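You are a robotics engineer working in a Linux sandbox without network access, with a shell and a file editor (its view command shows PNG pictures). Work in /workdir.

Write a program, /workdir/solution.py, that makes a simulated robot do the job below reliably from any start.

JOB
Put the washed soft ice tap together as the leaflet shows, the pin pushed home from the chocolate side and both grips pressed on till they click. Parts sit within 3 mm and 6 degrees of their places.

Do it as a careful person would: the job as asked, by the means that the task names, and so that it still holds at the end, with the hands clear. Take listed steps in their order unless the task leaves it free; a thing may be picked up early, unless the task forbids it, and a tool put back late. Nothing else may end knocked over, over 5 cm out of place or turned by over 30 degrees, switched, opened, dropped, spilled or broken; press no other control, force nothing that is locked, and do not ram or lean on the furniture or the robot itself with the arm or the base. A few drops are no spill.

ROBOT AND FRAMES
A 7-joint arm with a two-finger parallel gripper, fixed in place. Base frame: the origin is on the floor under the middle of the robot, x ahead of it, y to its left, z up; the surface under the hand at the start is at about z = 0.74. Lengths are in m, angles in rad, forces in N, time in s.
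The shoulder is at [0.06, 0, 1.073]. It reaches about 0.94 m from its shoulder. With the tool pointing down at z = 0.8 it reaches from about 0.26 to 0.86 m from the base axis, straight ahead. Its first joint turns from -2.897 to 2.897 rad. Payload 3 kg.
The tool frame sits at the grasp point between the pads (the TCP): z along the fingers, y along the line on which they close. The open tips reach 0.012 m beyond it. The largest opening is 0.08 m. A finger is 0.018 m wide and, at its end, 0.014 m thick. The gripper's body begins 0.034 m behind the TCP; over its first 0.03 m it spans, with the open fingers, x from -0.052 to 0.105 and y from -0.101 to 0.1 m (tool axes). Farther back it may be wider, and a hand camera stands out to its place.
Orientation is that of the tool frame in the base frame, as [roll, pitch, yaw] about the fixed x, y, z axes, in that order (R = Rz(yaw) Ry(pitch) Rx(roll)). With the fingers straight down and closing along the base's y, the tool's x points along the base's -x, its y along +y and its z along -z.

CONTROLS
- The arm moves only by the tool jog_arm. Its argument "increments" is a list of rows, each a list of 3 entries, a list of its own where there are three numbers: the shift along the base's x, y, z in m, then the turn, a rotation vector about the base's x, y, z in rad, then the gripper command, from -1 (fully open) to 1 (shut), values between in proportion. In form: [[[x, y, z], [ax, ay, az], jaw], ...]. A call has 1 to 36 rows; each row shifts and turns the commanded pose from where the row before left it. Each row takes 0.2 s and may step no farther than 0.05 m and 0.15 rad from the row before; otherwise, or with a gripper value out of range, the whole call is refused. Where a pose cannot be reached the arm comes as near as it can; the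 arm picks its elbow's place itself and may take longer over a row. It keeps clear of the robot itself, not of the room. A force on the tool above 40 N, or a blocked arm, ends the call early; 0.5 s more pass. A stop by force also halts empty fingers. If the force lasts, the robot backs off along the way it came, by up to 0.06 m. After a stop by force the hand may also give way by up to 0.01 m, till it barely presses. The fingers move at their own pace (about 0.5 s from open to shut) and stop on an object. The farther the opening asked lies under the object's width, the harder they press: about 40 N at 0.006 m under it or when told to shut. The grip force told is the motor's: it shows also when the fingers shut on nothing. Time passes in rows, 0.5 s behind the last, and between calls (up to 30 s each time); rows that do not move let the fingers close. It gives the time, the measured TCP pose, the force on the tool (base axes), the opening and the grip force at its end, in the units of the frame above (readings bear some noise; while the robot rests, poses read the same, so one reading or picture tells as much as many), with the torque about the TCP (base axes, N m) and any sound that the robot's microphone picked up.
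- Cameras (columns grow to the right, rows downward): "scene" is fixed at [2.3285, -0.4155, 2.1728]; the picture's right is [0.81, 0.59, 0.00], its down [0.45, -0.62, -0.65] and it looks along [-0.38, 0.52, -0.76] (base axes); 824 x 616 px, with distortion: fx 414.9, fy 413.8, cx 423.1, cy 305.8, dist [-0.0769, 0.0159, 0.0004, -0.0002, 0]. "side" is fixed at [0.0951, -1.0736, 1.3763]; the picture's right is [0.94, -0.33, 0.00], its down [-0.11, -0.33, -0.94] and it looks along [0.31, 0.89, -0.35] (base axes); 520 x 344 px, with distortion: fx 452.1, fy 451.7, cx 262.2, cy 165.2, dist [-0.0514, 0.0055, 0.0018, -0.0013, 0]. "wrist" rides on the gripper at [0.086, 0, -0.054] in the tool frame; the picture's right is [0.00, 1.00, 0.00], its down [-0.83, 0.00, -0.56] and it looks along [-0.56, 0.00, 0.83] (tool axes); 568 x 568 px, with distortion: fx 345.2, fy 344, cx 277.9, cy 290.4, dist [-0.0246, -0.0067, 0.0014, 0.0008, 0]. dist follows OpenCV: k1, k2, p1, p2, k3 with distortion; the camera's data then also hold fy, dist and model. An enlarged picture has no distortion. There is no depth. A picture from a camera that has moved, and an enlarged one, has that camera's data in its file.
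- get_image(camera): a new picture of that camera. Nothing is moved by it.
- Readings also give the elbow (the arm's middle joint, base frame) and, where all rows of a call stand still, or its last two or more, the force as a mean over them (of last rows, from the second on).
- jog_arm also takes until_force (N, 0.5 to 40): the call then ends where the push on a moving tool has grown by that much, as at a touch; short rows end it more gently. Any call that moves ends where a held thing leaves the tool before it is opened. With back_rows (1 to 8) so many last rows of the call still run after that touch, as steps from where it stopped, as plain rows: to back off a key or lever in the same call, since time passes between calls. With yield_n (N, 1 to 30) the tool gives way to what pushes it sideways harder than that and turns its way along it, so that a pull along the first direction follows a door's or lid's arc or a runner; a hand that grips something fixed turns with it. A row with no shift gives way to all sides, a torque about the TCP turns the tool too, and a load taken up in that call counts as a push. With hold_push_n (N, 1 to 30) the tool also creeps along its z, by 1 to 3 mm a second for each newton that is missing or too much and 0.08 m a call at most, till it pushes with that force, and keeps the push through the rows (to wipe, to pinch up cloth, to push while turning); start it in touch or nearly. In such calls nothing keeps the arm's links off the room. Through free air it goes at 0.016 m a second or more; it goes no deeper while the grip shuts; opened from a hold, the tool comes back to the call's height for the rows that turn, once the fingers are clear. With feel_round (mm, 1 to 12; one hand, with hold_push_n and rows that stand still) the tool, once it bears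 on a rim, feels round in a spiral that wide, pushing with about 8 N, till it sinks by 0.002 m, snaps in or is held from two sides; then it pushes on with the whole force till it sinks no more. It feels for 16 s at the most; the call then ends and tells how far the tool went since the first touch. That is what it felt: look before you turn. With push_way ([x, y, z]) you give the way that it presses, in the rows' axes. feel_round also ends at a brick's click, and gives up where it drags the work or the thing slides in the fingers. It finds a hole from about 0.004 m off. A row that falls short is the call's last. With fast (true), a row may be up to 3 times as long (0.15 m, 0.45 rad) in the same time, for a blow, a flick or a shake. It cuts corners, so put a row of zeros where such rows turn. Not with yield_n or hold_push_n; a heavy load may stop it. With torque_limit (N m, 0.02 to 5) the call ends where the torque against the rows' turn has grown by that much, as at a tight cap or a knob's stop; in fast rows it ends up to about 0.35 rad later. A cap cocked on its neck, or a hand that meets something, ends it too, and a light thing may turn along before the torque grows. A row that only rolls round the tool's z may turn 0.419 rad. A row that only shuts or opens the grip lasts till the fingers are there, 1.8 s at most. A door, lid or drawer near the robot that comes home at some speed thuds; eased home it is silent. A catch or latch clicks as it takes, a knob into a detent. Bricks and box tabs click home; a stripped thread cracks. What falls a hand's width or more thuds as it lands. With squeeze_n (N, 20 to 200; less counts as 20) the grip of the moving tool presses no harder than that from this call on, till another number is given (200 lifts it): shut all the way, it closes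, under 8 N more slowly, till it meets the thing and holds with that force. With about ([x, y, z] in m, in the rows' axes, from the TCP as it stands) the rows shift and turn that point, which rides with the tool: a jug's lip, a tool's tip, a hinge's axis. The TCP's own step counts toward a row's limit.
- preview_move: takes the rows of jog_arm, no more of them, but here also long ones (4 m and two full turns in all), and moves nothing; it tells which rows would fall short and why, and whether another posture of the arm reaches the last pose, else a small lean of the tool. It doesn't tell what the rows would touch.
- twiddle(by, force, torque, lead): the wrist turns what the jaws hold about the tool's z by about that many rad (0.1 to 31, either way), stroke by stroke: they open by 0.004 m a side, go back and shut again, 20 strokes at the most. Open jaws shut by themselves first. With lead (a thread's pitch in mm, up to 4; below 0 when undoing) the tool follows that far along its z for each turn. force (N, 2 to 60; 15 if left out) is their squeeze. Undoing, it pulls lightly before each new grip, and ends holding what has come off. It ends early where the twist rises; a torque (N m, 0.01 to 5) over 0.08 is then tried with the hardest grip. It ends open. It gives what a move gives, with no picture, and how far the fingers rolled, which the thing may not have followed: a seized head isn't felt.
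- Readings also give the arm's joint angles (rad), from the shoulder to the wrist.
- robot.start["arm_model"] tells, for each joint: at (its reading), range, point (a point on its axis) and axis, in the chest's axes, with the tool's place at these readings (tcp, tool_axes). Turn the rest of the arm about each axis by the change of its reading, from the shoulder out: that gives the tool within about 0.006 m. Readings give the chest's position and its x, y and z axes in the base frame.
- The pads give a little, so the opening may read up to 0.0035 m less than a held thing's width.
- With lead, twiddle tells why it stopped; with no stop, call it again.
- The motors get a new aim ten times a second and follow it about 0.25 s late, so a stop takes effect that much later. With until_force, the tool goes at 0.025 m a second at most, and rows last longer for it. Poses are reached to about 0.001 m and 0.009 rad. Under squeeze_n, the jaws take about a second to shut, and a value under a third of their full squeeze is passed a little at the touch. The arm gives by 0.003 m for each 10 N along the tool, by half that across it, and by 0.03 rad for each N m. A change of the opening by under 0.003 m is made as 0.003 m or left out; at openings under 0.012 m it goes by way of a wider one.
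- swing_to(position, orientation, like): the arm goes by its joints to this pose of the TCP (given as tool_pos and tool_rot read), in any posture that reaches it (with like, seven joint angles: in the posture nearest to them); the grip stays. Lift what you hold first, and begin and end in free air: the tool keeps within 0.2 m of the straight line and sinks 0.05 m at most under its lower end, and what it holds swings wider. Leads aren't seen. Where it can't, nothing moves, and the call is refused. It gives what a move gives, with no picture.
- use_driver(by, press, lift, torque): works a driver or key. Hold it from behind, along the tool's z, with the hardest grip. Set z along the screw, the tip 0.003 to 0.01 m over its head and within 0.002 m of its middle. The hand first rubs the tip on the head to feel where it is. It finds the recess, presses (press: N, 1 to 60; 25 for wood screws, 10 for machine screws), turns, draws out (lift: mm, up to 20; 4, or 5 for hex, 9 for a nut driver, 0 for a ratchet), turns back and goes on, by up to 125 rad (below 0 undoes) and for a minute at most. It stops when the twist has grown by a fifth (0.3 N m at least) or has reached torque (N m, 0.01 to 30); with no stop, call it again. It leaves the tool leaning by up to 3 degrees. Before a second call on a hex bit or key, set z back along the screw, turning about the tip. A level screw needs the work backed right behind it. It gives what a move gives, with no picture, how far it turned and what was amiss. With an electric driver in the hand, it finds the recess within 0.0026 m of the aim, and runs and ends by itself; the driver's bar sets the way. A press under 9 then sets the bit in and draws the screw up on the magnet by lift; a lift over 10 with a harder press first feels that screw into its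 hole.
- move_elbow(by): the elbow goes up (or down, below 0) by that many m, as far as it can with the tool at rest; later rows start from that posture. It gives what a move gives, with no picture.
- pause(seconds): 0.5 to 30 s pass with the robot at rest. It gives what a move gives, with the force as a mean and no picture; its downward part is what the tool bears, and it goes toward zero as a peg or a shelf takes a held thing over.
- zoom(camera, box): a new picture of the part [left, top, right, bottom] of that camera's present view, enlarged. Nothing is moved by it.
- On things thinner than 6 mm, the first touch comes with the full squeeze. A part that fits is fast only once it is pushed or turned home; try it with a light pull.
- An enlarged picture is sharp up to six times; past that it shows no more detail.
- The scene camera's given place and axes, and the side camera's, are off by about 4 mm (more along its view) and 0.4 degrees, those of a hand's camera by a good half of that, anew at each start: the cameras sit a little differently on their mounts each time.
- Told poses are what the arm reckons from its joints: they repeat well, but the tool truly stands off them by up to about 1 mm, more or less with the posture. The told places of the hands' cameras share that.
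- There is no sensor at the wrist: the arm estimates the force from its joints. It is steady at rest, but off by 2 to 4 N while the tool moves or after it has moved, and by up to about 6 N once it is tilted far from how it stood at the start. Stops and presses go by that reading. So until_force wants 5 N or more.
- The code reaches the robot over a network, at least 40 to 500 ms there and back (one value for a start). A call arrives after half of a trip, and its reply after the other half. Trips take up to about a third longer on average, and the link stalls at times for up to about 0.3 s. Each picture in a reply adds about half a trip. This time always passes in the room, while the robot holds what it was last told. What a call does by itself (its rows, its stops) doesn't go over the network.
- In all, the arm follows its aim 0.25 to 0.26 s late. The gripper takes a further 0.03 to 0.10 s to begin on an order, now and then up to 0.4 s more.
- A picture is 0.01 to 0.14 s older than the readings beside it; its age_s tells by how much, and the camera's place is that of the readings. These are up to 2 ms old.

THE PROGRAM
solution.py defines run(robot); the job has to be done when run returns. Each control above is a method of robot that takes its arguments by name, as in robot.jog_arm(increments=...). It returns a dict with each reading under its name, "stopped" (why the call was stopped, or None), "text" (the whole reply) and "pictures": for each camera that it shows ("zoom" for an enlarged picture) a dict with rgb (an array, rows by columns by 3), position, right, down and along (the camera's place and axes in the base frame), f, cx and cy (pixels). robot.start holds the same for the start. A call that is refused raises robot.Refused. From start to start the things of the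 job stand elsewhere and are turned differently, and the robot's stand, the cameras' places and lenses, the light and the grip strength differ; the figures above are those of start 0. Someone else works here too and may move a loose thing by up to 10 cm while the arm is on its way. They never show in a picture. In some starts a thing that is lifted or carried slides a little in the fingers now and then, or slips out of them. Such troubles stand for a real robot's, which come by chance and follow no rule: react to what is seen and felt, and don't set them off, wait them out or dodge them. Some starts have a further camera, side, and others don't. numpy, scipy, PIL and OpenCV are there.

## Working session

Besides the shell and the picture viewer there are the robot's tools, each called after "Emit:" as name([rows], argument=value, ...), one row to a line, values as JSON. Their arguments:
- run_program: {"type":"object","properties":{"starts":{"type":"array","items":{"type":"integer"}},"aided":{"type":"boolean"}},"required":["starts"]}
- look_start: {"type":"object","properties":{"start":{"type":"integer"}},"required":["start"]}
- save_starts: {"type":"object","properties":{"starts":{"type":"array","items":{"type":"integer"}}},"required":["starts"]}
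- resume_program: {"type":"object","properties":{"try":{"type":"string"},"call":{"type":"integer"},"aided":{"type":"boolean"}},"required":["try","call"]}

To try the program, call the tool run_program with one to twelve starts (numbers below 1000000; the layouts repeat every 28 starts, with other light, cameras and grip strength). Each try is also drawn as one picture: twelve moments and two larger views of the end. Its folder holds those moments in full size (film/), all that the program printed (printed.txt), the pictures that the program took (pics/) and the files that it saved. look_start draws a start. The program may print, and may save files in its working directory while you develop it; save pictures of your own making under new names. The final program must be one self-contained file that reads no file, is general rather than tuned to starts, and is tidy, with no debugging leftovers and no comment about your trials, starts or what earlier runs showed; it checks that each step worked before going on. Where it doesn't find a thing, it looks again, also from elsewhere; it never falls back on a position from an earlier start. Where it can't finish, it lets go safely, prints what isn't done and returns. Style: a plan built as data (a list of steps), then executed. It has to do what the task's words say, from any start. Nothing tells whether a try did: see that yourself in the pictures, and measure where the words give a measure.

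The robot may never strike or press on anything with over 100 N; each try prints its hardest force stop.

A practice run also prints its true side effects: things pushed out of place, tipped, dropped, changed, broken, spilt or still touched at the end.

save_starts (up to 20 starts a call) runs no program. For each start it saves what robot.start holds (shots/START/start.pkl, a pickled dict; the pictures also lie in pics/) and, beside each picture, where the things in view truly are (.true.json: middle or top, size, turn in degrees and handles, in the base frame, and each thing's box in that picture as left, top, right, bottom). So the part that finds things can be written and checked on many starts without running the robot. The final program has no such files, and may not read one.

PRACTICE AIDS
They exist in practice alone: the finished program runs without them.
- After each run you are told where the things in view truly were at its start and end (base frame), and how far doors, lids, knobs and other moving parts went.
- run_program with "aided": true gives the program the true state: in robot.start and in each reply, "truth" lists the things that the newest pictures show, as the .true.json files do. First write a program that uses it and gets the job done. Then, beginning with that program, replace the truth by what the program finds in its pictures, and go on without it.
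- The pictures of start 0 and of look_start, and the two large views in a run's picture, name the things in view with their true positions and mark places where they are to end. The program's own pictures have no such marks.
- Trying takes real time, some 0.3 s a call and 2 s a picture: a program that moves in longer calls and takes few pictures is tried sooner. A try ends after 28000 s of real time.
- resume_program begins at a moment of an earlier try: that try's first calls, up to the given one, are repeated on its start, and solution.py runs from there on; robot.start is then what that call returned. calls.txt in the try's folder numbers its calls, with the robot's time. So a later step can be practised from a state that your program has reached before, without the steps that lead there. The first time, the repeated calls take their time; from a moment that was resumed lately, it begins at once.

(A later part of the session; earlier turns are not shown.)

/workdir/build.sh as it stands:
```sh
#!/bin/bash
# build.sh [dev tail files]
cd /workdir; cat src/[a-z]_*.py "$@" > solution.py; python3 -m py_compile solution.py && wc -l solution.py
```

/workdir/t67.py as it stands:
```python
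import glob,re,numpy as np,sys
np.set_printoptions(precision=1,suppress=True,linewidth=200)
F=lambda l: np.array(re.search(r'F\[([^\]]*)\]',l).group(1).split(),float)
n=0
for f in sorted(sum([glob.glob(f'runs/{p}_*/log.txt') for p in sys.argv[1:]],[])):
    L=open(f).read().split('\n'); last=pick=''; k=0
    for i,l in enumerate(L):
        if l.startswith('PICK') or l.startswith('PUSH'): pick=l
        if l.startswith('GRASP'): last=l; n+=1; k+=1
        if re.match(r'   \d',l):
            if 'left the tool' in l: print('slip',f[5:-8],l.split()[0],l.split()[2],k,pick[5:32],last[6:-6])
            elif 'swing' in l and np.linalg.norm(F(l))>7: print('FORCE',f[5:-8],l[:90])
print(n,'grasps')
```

Emit:
run_program(starts=[139,112,113,114,115,116,117,118,119,120,121,122], aided=true)

```text
start 139: the program ran to its end; ended at 549 s after 253 calls; force stops 0; side effects: none; picture: runs/036_start139/film.png
truly, at the start (base frame, m): soft ice tap block middle [0.619, 0.324, 0.8], turned -68.0 degrees; draw valve middle [0.64, 0.526, 0.789], turned -55.0 degrees; vanilla lever middle [0.659, 0.026, 0.789], turned -13.0 degrees; draw valve middle [0.707, 0.55, 0.752], turned -96.0 degrees; chocolate lever middle [0.575, 0.218, 0.748], turned 139.0 degrees; pivot pin middle [0.545, 0.073, 0.762], turned -91.0 degrees; lever grip middle [0.497, 0.529, 0.752], turned 91.0 degrees; lever grip middle [0.559, 0.492, 0.764], turned -86.0 degrees
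truly, at the end (base frame, m): soft ice tap block middle [0.619, 0.324, 0.8], turned -68.0 degrees; draw valve middle [0.62, 0.355, 0.827], turned -83.0 degrees; vanilla lever middle [0.602, 0.348, 0.877], turned -68.0 degrees; draw valve middle [0.64, 0.303, 0.827], turned -36.0 degrees; chocolate lever middle [0.623, 0.296, 0.877], turned -68.0 degrees; pivot pin middle [0.601, 0.308, 0.849], turned -68.0 degrees; lever grip middle [0.608, 0.29, 0.92], turned 84.0 degrees; lever grip middle [0.587, 0.342, 0.92], turned 35.0 degrees; valve board middle [0.592, 0.529, 0.751], turned -86.0 degrees; soft ice tap leaflet middle [0.93, 0.318, 0.873], turned -94.0 degrees; lever board middle [0.589, 0.078, 0.752], turned -91.0 degrees
calls 253 cpu 62 real 661

start 112: the program ran to its end; ended at 536 s after 254 calls; force stops 0; side effects: none; picture: runs/036_start112/film.png
truly, at the start (base frame, m): soft ice tap block middle [0.642, 0.143, 0.8], turned -161.0 degrees; draw valve middle [0.664, 0.4, 0.789], turned -123.0 degrees; vanilla lever middle [0.667, -0.011, 0.789], turned -145.0 degrees; draw valve middle [0.656, 0.357, 0.789], turned 0.0 degrees; chocolate lever middle [0.639, -0.101, 0.789], turned 63.0 degrees; pivot pin middle [0.551, -0.081, 0.762], turned -90.0 degrees; lever grip middle [0.47, 0.372, 0.754], turned 79.0 degrees; lever grip middle [0.601, 0.272, 0.752], turned 166.0 degrees; valve board middle [0.595, 0.365, 0.751], turned -90.0 degrees; lever board middle [0.595, -0.075, 0.752], turned -90.0 degrees
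truly, at the end (base frame, m): soft ice tap block middle [0.642, 0.143, 0.8], turned -161.0 degrees; draw valve middle [0.62, 0.123, 0.827], turned -66.0 degrees; vanilla lever middle [0.667, 0.157, 0.877], turned -161.0 degrees; draw valve middle [0.673, 0.141, 0.827], turned -10.0 degrees; chocolate lever middle [0.614, 0.139, 0.877], turned -161.0 degrees; pivot pin middle [0.628, 0.161, 0.848], turned -161.0 degrees; lever grip middle [0.609, 0.155, 0.92], turned 16.0 degrees; lever grip middle [0.662, 0.172, 0.92], turned -109.0 degrees; soft ice tap leaflet middle [0.896, 0.181, 0.873], turned -91.0 degrees; lever board middle [0.595, -0.075, 0.752], turned -90.0 degrees; valve board middle [0.595, 0.365, 0.751], turned -90.0 degrees
calls 253 cpu 71 real 647

start 113: the program ran to its end; ended at 774 s after 365 calls; force stops 0; side effects: none; picture: runs/036_start113/film.png
truly, at the start (base frame, m): soft ice tap block middle [0.365, 0.644, 0.8], turned 54.0 degrees; draw valve middle [0.071, 0.759, 0.752], turned -136.0 degrees; vanilla lever middle [0.505, 0.454, 0.789], turned -55.0 degrees; draw valve middle [0.309, 0.764, 0.752], turned -45.0 degrees; chocolate lever middle [0.574, 0.434, 0.789], turned -139.0 degrees; pivot pin middle [0.473, 0.377, 0.762], turned -55.0 degrees; lever grip middle [0.145, 0.694, 0.764], turned -110.0 degrees; lever grip middle [0.197, 0.643, 0.764], turned -98.0 degrees; lever board middle [0.506, 0.407, 0.752], turned -55.0 degrees
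truly, at the end (base frame, m): soft ice tap block middle [0.354, 0.608, 0.8], turned 32.0 degrees; draw valve middle [0.324, 0.603, 0.827], turned 161.0 degrees; vanilla lever middle [0.333, 0.587, 0.877], turned 32.0 degrees; draw valve middle [0.371, 0.633, 0.827], turned -26.0 degrees; chocolate lever middle [0.38, 0.617, 0.877], turned 32.0 degrees; pivot pin middle [0.372, 0.593, 0.848], turned 32.0 degrees; lever grip middle [0.342, 0.574, 0.92], turned -74.0 degrees; lever grip middle [0.389, 0.604, 0.92], turned -118.0 degrees; valve board middle [0.198, 0.714, 0.751], turned -45.0 degrees; soft ice tap leaflet middle [0.582, 0.778, 0.873], turned -40.0 degrees; lever board middle [0.506, 0.407, 0.752], turned -55.0 degrees
drop a valve into the vanilla bore: a move ended early: the held thing left the tool; the commanded pose is now the measured one
calls 365 cpu 103 real 848

start 114: the program ran to its end; ended at 621 s after 287 calls; force stops 0; side effects: none; picture: runs/036_start114/film.png
truly, at the start (base frame, m): soft ice tap block middle [0.438, 0.626, 0.8], turned 27.0 degrees; draw valve middle [0.148, 0.822, 0.752], turned 39.0 degrees; vanilla lever middle [0.483, 0.561, 0.759], turned 133.0 degrees; draw valve middle [0.245, 0.734, 0.789], turned 38.0 degrees; chocolate lever middle [0.626, 0.455, 0.789], turned 68.0 degrees; pivot pin middle [0.517, 0.403, 0.762], turned -45.0 degrees; lever grip middle [0.114, 0.739, 0.752], turned -43.0 degrees; lever grip middle [0.177, 0.694, 0.764], turned 127.0 degrees; lever board middle [0.544, 0.439, 0.752], turned -45.0 degrees
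truly, at the end (base frame, m): soft ice tap block middle [0.438, 0.626, 0.8], turned 27.0 degrees; draw valve middle [0.457, 0.649, 0.827], turned 6.0 degrees; vanilla lever middle [0.415, 0.608, 0.877], turned 26.0 degrees; draw valve middle [0.408, 0.625, 0.827], turned 124.0 degrees; chocolate lever middle [0.465, 0.633, 0.877], turned 27.0 degrees; pivot pin middle [0.455, 0.61, 0.848], turned 27.0 degrees; lever grip middle [0.473, 0.619, 0.92], turned -74.0 degrees; lever grip middle [0.422, 0.593, 0.92], turned -156.0 degrees; lever board middle [0.547, 0.438, 0.752], turned -46.0 degrees; soft ice tap leaflet middle [0.565, 0.873, 0.873], turned -49.0 degrees; valve board middle [0.239, 0.735, 0.751], turned -58.0 degrees
calls 286 cpu 87 real 720

start 115: the program ran to its end; ended at 769 s after 358 calls; force stops 0; side effects: none; picture: runs/036_start115/film.png
truly, at the start (base frame, m): soft ice tap block middle [0.573, 0.156, 0.8], turned 62.0 degrees; draw valve middle [0.515, 0.485, 0.752], turned 0.0 degrees; vanilla lever middle [0.556, -0.034, 0.789], turned 53.0 degrees; draw valve middle [0.6, 0.292, 0.789], turned -15.0 degrees; chocolate lever middle [0.562, -0.098, 0.789], turned -97.0 degrees; pivot pin middle [0.495, -0.065, 0.762], turned -97.0 degrees; lever grip middle [0.391, 0.424, 0.752], turned 89.0 degrees; lever grip middle [0.508, 0.381, 0.764], turned -91.0 degrees; valve board middle [0.545, 0.365, 0.751], turned -90.0 degrees; lever board middle [0.54, -0.065, 0.752], turned -97.0 degrees
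truly, at the end (base frame, m): soft ice tap block middle [0.573, 0.156, 0.8], turned 62.0 degrees; draw valve middle [0.576, 0.187, 0.827], turned -150.0 degrees; vanilla lever middle [0.564, 0.129, 0.877], turned 62.0 degrees; draw valve middle [0.549, 0.138, 0.827], turned 85.0 degrees; chocolate lever middle [0.591, 0.179, 0.877], turned 62.0 degrees; pivot pin middle [0.596, 0.153, 0.849], turned 62.0 degrees; lever grip middle [0.605, 0.172, 0.92], turned -159.0 degrees; lever grip middle [0.578, 0.122, 0.92], turned -18.0 degrees; soft ice tap leaflet middle [0.857, 0.188, 0.873], turned -88.0 degrees; lever board middle [0.54, -0.065, 0.752], turned -97.0 degrees; valve board middle [0.545, 0.365, 0.751], turned -90.0 degrees
slide the vanilla lever onto its valve: a move ended early: the held thing left the tool; the commanded pose is now the measured one
slide the vanilla lever onto its valve: a move ended early: the held thing left the tool; the commanded pose is now the measured one
calls 358 cpu 105 real 866

start 116: the program ran to its end; ended at 490 s after 255 calls; force stops 0; side effects: none; picture: runs/036_start116/film.png
truly, at the start (base frame, m): soft ice tap block middle [0.64, 0.169, 0.8], turned -76.0 degrees; draw valve middle [0.65, 0.445, 0.789], turned -144.0 degrees; vanilla lever middle [0.657, 0.058, 0.748], turned -130.0 degrees; draw valve middle [0.548, 0.389, 0.789], turned 36.0 degrees; chocolate lever middle [0.608, -0.093, 0.789], turned 172.0 degrees; pivot pin middle [0.535, -0.082, 0.762], turned -94.0 degrees; lever grip middle [0.57, 0.332, 0.764], turned 156.0 degrees; lever grip middle [0.746, 0.319, 0.752], turned -107.0 degrees
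truly, at the end (base frame, m): soft ice tap block middle [0.64, 0.169, 0.8], turned -76.0 degrees; draw valve middle [0.659, 0.144, 0.827], turned -162.0 degrees; vanilla lever middle [0.628, 0.195, 0.877], turned -77.0 degrees; draw valve middle [0.645, 0.199, 0.827], turned 19.0 degrees; chocolate lever middle [0.641, 0.14, 0.877], turned -78.0 degrees; pivot pin middle [0.621, 0.156, 0.848], turned -76.0 degrees; lever grip middle [0.612, 0.191, 0.92], turned 89.0 degrees; lever grip middle [0.626, 0.137, 0.92], turned 177.0 degrees; soft ice tap leaflet middle [0.901, 0.202, 0.873], turned -100.0 degrees; valve board middle [0.591, 0.389, 0.751], turned -86.0 degrees; lever board middle [0.58, -0.08, 0.752], turned -94.0 degrees
calls 255 cpu 63 real 621

start 117: the program ran to its end; ended at 512 s after 237 calls; force stops 0; side effects: none; picture: runs/036_start117/film.png
truly, at the start (base frame, m): soft ice tap block middle [0.437, 0.616, 0.8], turned -151.0 degrees; draw valve middle [0.295, 0.561, 0.752], turned 45.0 degrees; vanilla lever middle [0.57, 0.43, 0.789], turned -3.0 degrees; draw valve middle [0.173, 0.722, 0.789], turned 27.0 degrees; chocolate lever middle [0.515, 0.398, 0.789], turned -172.0 degrees; pivot pin middle [0.51, 0.329, 0.762], turned -49.0 degrees; lever grip middle [0.178, 0.656, 0.764], turned -157.0 degrees; lever grip middle [0.235, 0.677, 0.764], turned -116.0 degrees; valve board middle [0.233, 0.679, 0.751], turned -45.0 degrees; lever board middle [0.54, 0.363, 0.752], turned -49.0 degrees
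truly, at the end (base frame, m): soft ice tap block middle [0.437, 0.616, 0.8], turned -151.0 degrees; draw valve middle [0.418, 0.592, 0.827], turned 178.0 degrees; vanilla lever middle [0.459, 0.634, 0.877], turned -151.0 degrees; draw valve middle [0.468, 0.619, 0.827], turned 114.0 degrees; chocolate lever middle [0.41, 0.607, 0.877], turned -151.0 degrees; pivot pin middle [0.42, 0.631, 0.848], turned -151.0 degrees; lever grip middle [0.403, 0.621, 0.92], turned -169.0 degrees; lever grip middle [0.451, 0.648, 0.92], turned 122.0 degrees; soft ice tap leaflet middle [0.586, 0.78, 0.873], turned -43.0 degrees; valve board middle [0.233, 0.679, 0.751], turned -45.0 degrees; lever board middle [0.54, 0.363, 0.752], turned -49.0 degrees
calls 237 cpu 56 real 625

start 118: the program ran to its end; ended at 738 s after 341 calls; force stops 0; side effects: none; picture: runs/036_start118/film.png
truly, at the start (base frame, m): soft ice tap block middle [0.392, 0.616, 0.8], turned -108.0 degrees; draw valve middle [0.316, 0.834, 0.752], turned 127.0 degrees; vanilla lever middle [0.52, 0.492, 0.789], turned 43.0 degrees; draw valve middle [0.196, 0.618, 0.752], turned 138.0 degrees; chocolate lever middle [0.595, 0.443, 0.789], turned -144.0 degrees; pivot pin middle [0.514, 0.4, 0.762], turned -40.0 degrees; lever grip middle [0.139, 0.786, 0.752], turned 36.0 degrees; lever grip middle [0.235, 0.736, 0.764], turned -121.0 degrees; lever board middle [0.539, 0.437, 0.752], turned -40.0 degrees
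truly, at the end (base frame, m): soft ice tap block middle [0.392, 0.616, 0.8], turned -108.0 degrees; draw valve middle [0.395, 0.586, 0.827], turned 164.0 degrees; vanilla lever middle [0.395, 0.644, 0.877], turned -107.0 degrees; draw valve middle [0.411, 0.639, 0.827], turned -16.0 degrees; chocolate lever middle [0.377, 0.591, 0.877], turned -108.0 degrees; pivot pin middle [0.368, 0.615, 0.848], turned -108.0 degrees; lever grip middle [0.362, 0.596, 0.92], turned -43.0 degrees; lever grip middle [0.379, 0.648, 0.92], turned -149.0 degrees; soft ice tap leaflet middle [0.604, 0.838, 0.873], turned -40.0 degrees; valve board middle [0.233, 0.75, 0.751], turned -45.0 degrees; lever board middle [0.539, 0.437, 0.752], turned -40.0 degrees
drop a valve into the vanilla bore: the valve has slipped out of the fingers
push the pin home from the chocolate side: the pin has slipped out of the fingers
calls 341 cpu 98 real 840

start 119: the program ran to its end; ended at 961 s after 440 calls; force stops 0; side effects: none; picture: runs/036_start119/film.png
truly, at the start (base frame, m): soft ice tap block middle [0.451, 0.639, 0.8], turned -149.0 degrees; draw valve middle [0.233, 0.57, 0.752], turned 128.0 degrees; vanilla lever middle [0.62, 0.423, 0.789], turned 115.0 degrees; draw valve middle [0.351, 0.72, 0.789], turned 11.0 degrees; chocolate lever middle [0.505, 0.478, 0.779], turned -54.0 degrees; pivot pin middle [0.552, 0.368, 0.762], turned -45.0 degrees; lever grip middle [0.277, 0.836, 0.752], turned 169.0 degrees; lever grip middle [0.221, 0.749, 0.764], turned -16.0 degrees; valve board middle [0.273, 0.714, 0.751], turned -47.0 degrees; lever board middle [0.58, 0.403, 0.752], turned -45.0 degrees
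truly, at the end (base frame, m): soft ice tap block middle [0.451, 0.639, 0.8], turned -149.0 degrees; draw valve middle [0.433, 0.615, 0.827], turned 6.0 degrees; vanilla lever middle [0.473, 0.658, 0.877], turned -150.0 degrees; draw valve middle [0.482, 0.643, 0.827], turned 57.0 degrees; chocolate lever middle [0.424, 0.63, 0.877], turned -149.0 degrees; pivot pin middle [0.433, 0.654, 0.848], turned -150.0 degrees; lever grip middle [0.416, 0.643, 0.92], turned 7.0 degrees; lever grip middle [0.465, 0.672, 0.92], turned -17.0 degrees; soft ice tap leaflet middle [0.597, 0.827, 0.873], turned -42.0 degrees; valve board middle [0.273, 0.714, 0.751], turned -47.0 degrees; lever board middle [0.58, 0.403, 0.752], turned -45.0 degrees
drop a valve into the chocolate bore: a move ended early: the held thing left the tool; the commanded pose is now the measured one
drop a valve into the chocolate bore: the valve has slipped out of the fingers
push the pin home from the chocolate side: a move ended early: the held thing left the tool; the commanded pose is now the measured one
press a grip onto the chocolate lever: the grip has slipped out of the fingers
calls 440 cpu 165 real 1027

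start 120: the program ran to its end; ended at 568 s after 256 calls; force stops 0; side effects: none; picture: runs/036_start120/film.png
truly, at the start (base frame, m): soft ice tap block middle [0.632, 0.164, 0.8], turned 119.0 degrees; draw valve middle [0.565, 0.384, 0.789], turned 37.0 degrees; vanilla lever middle [0.671, 0.065, 0.748], turned -95.0 degrees; draw valve middle [0.477, 0.406, 0.752], turned -92.0 degrees; chocolate lever middle [0.596, -0.077, 0.789], turned 17.0 degrees; pivot pin middle [0.55, -0.085, 0.762], turned -94.0 degrees; lever grip middle [0.586, 0.431, 0.764], turned 2.0 degrees; lever grip middle [0.588, 0.333, 0.764], turned -113.0 degrees; lever board middle [0.595, -0.082, 0.752], turned -94.0 degrees
truly, at the end (base frame, m): soft ice tap block middle [0.632, 0.164, 0.8], turned 119.0 degrees; draw valve middle [0.635, 0.133, 0.827], turned 27.0 degrees; vanilla lever middle [0.651, 0.142, 0.877], turned 118.0 degrees; draw valve middle [0.608, 0.183, 0.827], turned 93.0 degrees; chocolate lever middle [0.623, 0.192, 0.877], turned 119.0 degrees; pivot pin middle [0.647, 0.181, 0.849], turned 118.0 degrees; lever grip middle [0.637, 0.199, 0.92], turned 51.0 degrees; lever grip middle [0.665, 0.15, 0.92], turned 86.0 degrees; soft ice tap leaflet middle [0.895, 0.144, 0.873], turned -84.0 degrees; valve board middle [0.595, 0.365, 0.751], turned -90.0 degrees; lever board middle [0.595, -0.082, 0.752], turned -94.0 degrees
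calls 256 cpu 64 real 680

start 121: the program ran to its end; ended at 732 s after 309 calls; force stops 0; side effects: none; picture: runs/036_start121/film.png
truly, at the start (base frame, m): soft ice tap block middle [0.661, 0.138, 0.8], turned 179.0 degrees; draw valve middle [0.618, 0.494, 0.752], turned 1.0 degrees; vanilla lever middle [0.65, -0.091, 0.789], turned -96.0 degrees; draw valve middle [0.722, 0.441, 0.752], turned -92.0 degrees; chocolate lever middle [0.613, -0.123, 0.789], turned -96.0 degrees; pivot pin middle [0.546, -0.092, 0.762], turned -96.0 degrees; lever grip middle [0.663, 0.222, 0.752], turned 146.0 degrees; lever grip middle [0.597, 0.346, 0.764], turned -134.0 degrees; valve board middle [0.597, 0.368, 0.751], turned -89.0 degrees; lever board middle [0.59, -0.091, 0.752], turned -96.0 degrees
truly, at the end (base frame, m): soft ice tap block middle [0.661, 0.138, 0.8], turned 179.0 degrees; draw valve middle [0.689, 0.126, 0.827], turned -13.0 degrees; vanilla lever middle [0.688, 0.143, 0.877], turned 180.0 degrees; draw valve middle [0.633, 0.127, 0.827], turned -2.0 degrees; chocolate lever middle [0.633, 0.145, 0.877], turned 179.0 degrees; pivot pin middle [0.653, 0.16, 0.848], turned 179.0 degrees; lever grip middle [0.633, 0.161, 0.92], turned 73.0 degrees; lever grip middle [0.688, 0.159, 0.92], turned 47.0 degrees; soft ice tap leaflet middle [0.923, 0.195, 0.873], turned -95.0 degrees; valve board middle [0.597, 0.368, 0.751], turned -89.0 degrees; lever board middle [0.59, -0.091, 0.752], turned -96.0 degrees
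push the pin home from the chocolate side: a move ended early: the held thing left the tool; the commanded pose is now the measured one
calls 308 cpu 84 real 812

start 122: the program ran to its end; ended at 422 s after 210 calls; force stops 0; side effects: none; picture: runs/036_start122/film.png
truly, at the start (base frame, m): soft ice tap block middle [0.697, 0.093, 0.8], turned 116.0 degrees; draw valve middle [0.591, 0.329, 0.789], turned 18.0 degrees; vanilla lever middle [0.636, -0.069, 0.789], turned 68.0 degrees; draw valve middle [0.628, 0.257, 0.789], turned -103.0 degrees; chocolate lever middle [0.608, -0.125, 0.789], turned -116.0 degrees; pivot pin middle [0.536, -0.122, 0.762], turned -95.0 degrees; lever grip middle [0.658, 0.307, 0.764], turned -146.0 degrees; lever grip middle [0.514, 0.285, 0.764], turned 56.0 degrees; lever board middle [0.581, -0.12, 0.752], turned -95.0 degrees
truly, at the end (base frame, m): soft ice tap block middle [0.697, 0.093, 0.8], turned 116.0 degrees; draw valve middle [0.699, 0.062, 0.827], turned 15.0 degrees; vanilla lever middle [0.714, 0.07, 0.877], turned 116.0 degrees; draw valve middle [0.674, 0.112, 0.827], turned -105.0 degrees; chocolate lever middle [0.69, 0.12, 0.877], turned 116.0 degrees; pivot pin middle [0.713, 0.109, 0.848], turned 116.0 degrees; lever grip middle [0.704, 0.127, 0.92], turned 140.0 degrees; lever grip middle [0.728, 0.077, 0.92], turned 74.0 degrees; soft ice tap leaflet middle [0.938, 0.086, 0.873], turned -89.0 degrees; lever board middle [0.582, -0.12, 0.752], turned -94.0 degrees; valve board middle [0.583, 0.321, 0.751], turned -82.0 degrees
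calls 210 cpu 50 real 551
```

```bash
cd /workdir && python3 t67.py 036 2>&1 | tail -40; ./build.sh && wc -l solution.py && awk 'length>120' solution.py | head
```

```text
slip 036_start113 100 swing 2 drop a valve into the vanil grasp z[ 0.71  0.   -0.71] p[-5.  0. 77.] c0.3 reach z[ 0.68 -0.19 -0.71] c0.7 o40
slip 036_start115 103 swing 3 slide the vanilla lever ont grasp z[ 0. -0. -1.] p[ 0.  0. 50.] c0.0 reach z[ 0. -0. -1.] c0.0 o30
slip 036_start115 157 swing 4 slide the vanilla lever ont grasp z[0.97 0.   0.26] p[-9.  0. 25.] c0.9 reach z[ 0.19 -0.11 -0.98] c0.1 o28
FORCE 036_start118    124 280s swing 0  p[416.3 638.2 945. ] F[ 1.8 -6.9 -1. ] w22.8 g28  
FORCE 036_start118    166 372s swing 0  p[398.7 584.7 984.6] F[ 3.  -7.2 -4.8] w22.8 g28  
slip 036_start118 232 jog_a 7 push the pin home from the  grasp z[1. 0. 0.] p[ -4.   0. -16.] c0.6 reach z[ 0.    0.01 -1.  ] c0.2 o34
slip 036_start119 92 swing 2 drop a valve into the choco grasp z[ 0.71  0.   -0.71] p[-5.  0. 77.] c0.3 reach z[ 0.57  0.42 -0.71] c0.7 o40
slip 036_start119 149 jog_a 3 drop a valve into the choco grasp z[ 0.71  0.   -0.71] p[-5.  0. 77.] c0.3 reach z[ 0.6   0.37 -0.71] c0.8 o40
slip 036_start119 279 swing 7 push the pin home from the  grasp z[0.97 0.   0.26] p[ -4.   0. -17.] c0.4 reach z[-0.18  0.18 -0.97] c0.3 o34 
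slip 036_start119 372 jog_a 10 press a grip onto the choco grasp z[-0.87  0.    0.5 ] p[ 8.  0. 12.] c0.9 reach z[-0.06  0.55 -0.84] c1.5 o40 
slip 036_start121 173 swing 6 push the pin home from the  grasp z[1. 0. 0.] p[ -4.   0. -16.] c0.6 reach z[-0.01  0.   -1.  ] c0.1 o34
116 grasps
2394 solution.py
2394 solution.py
```

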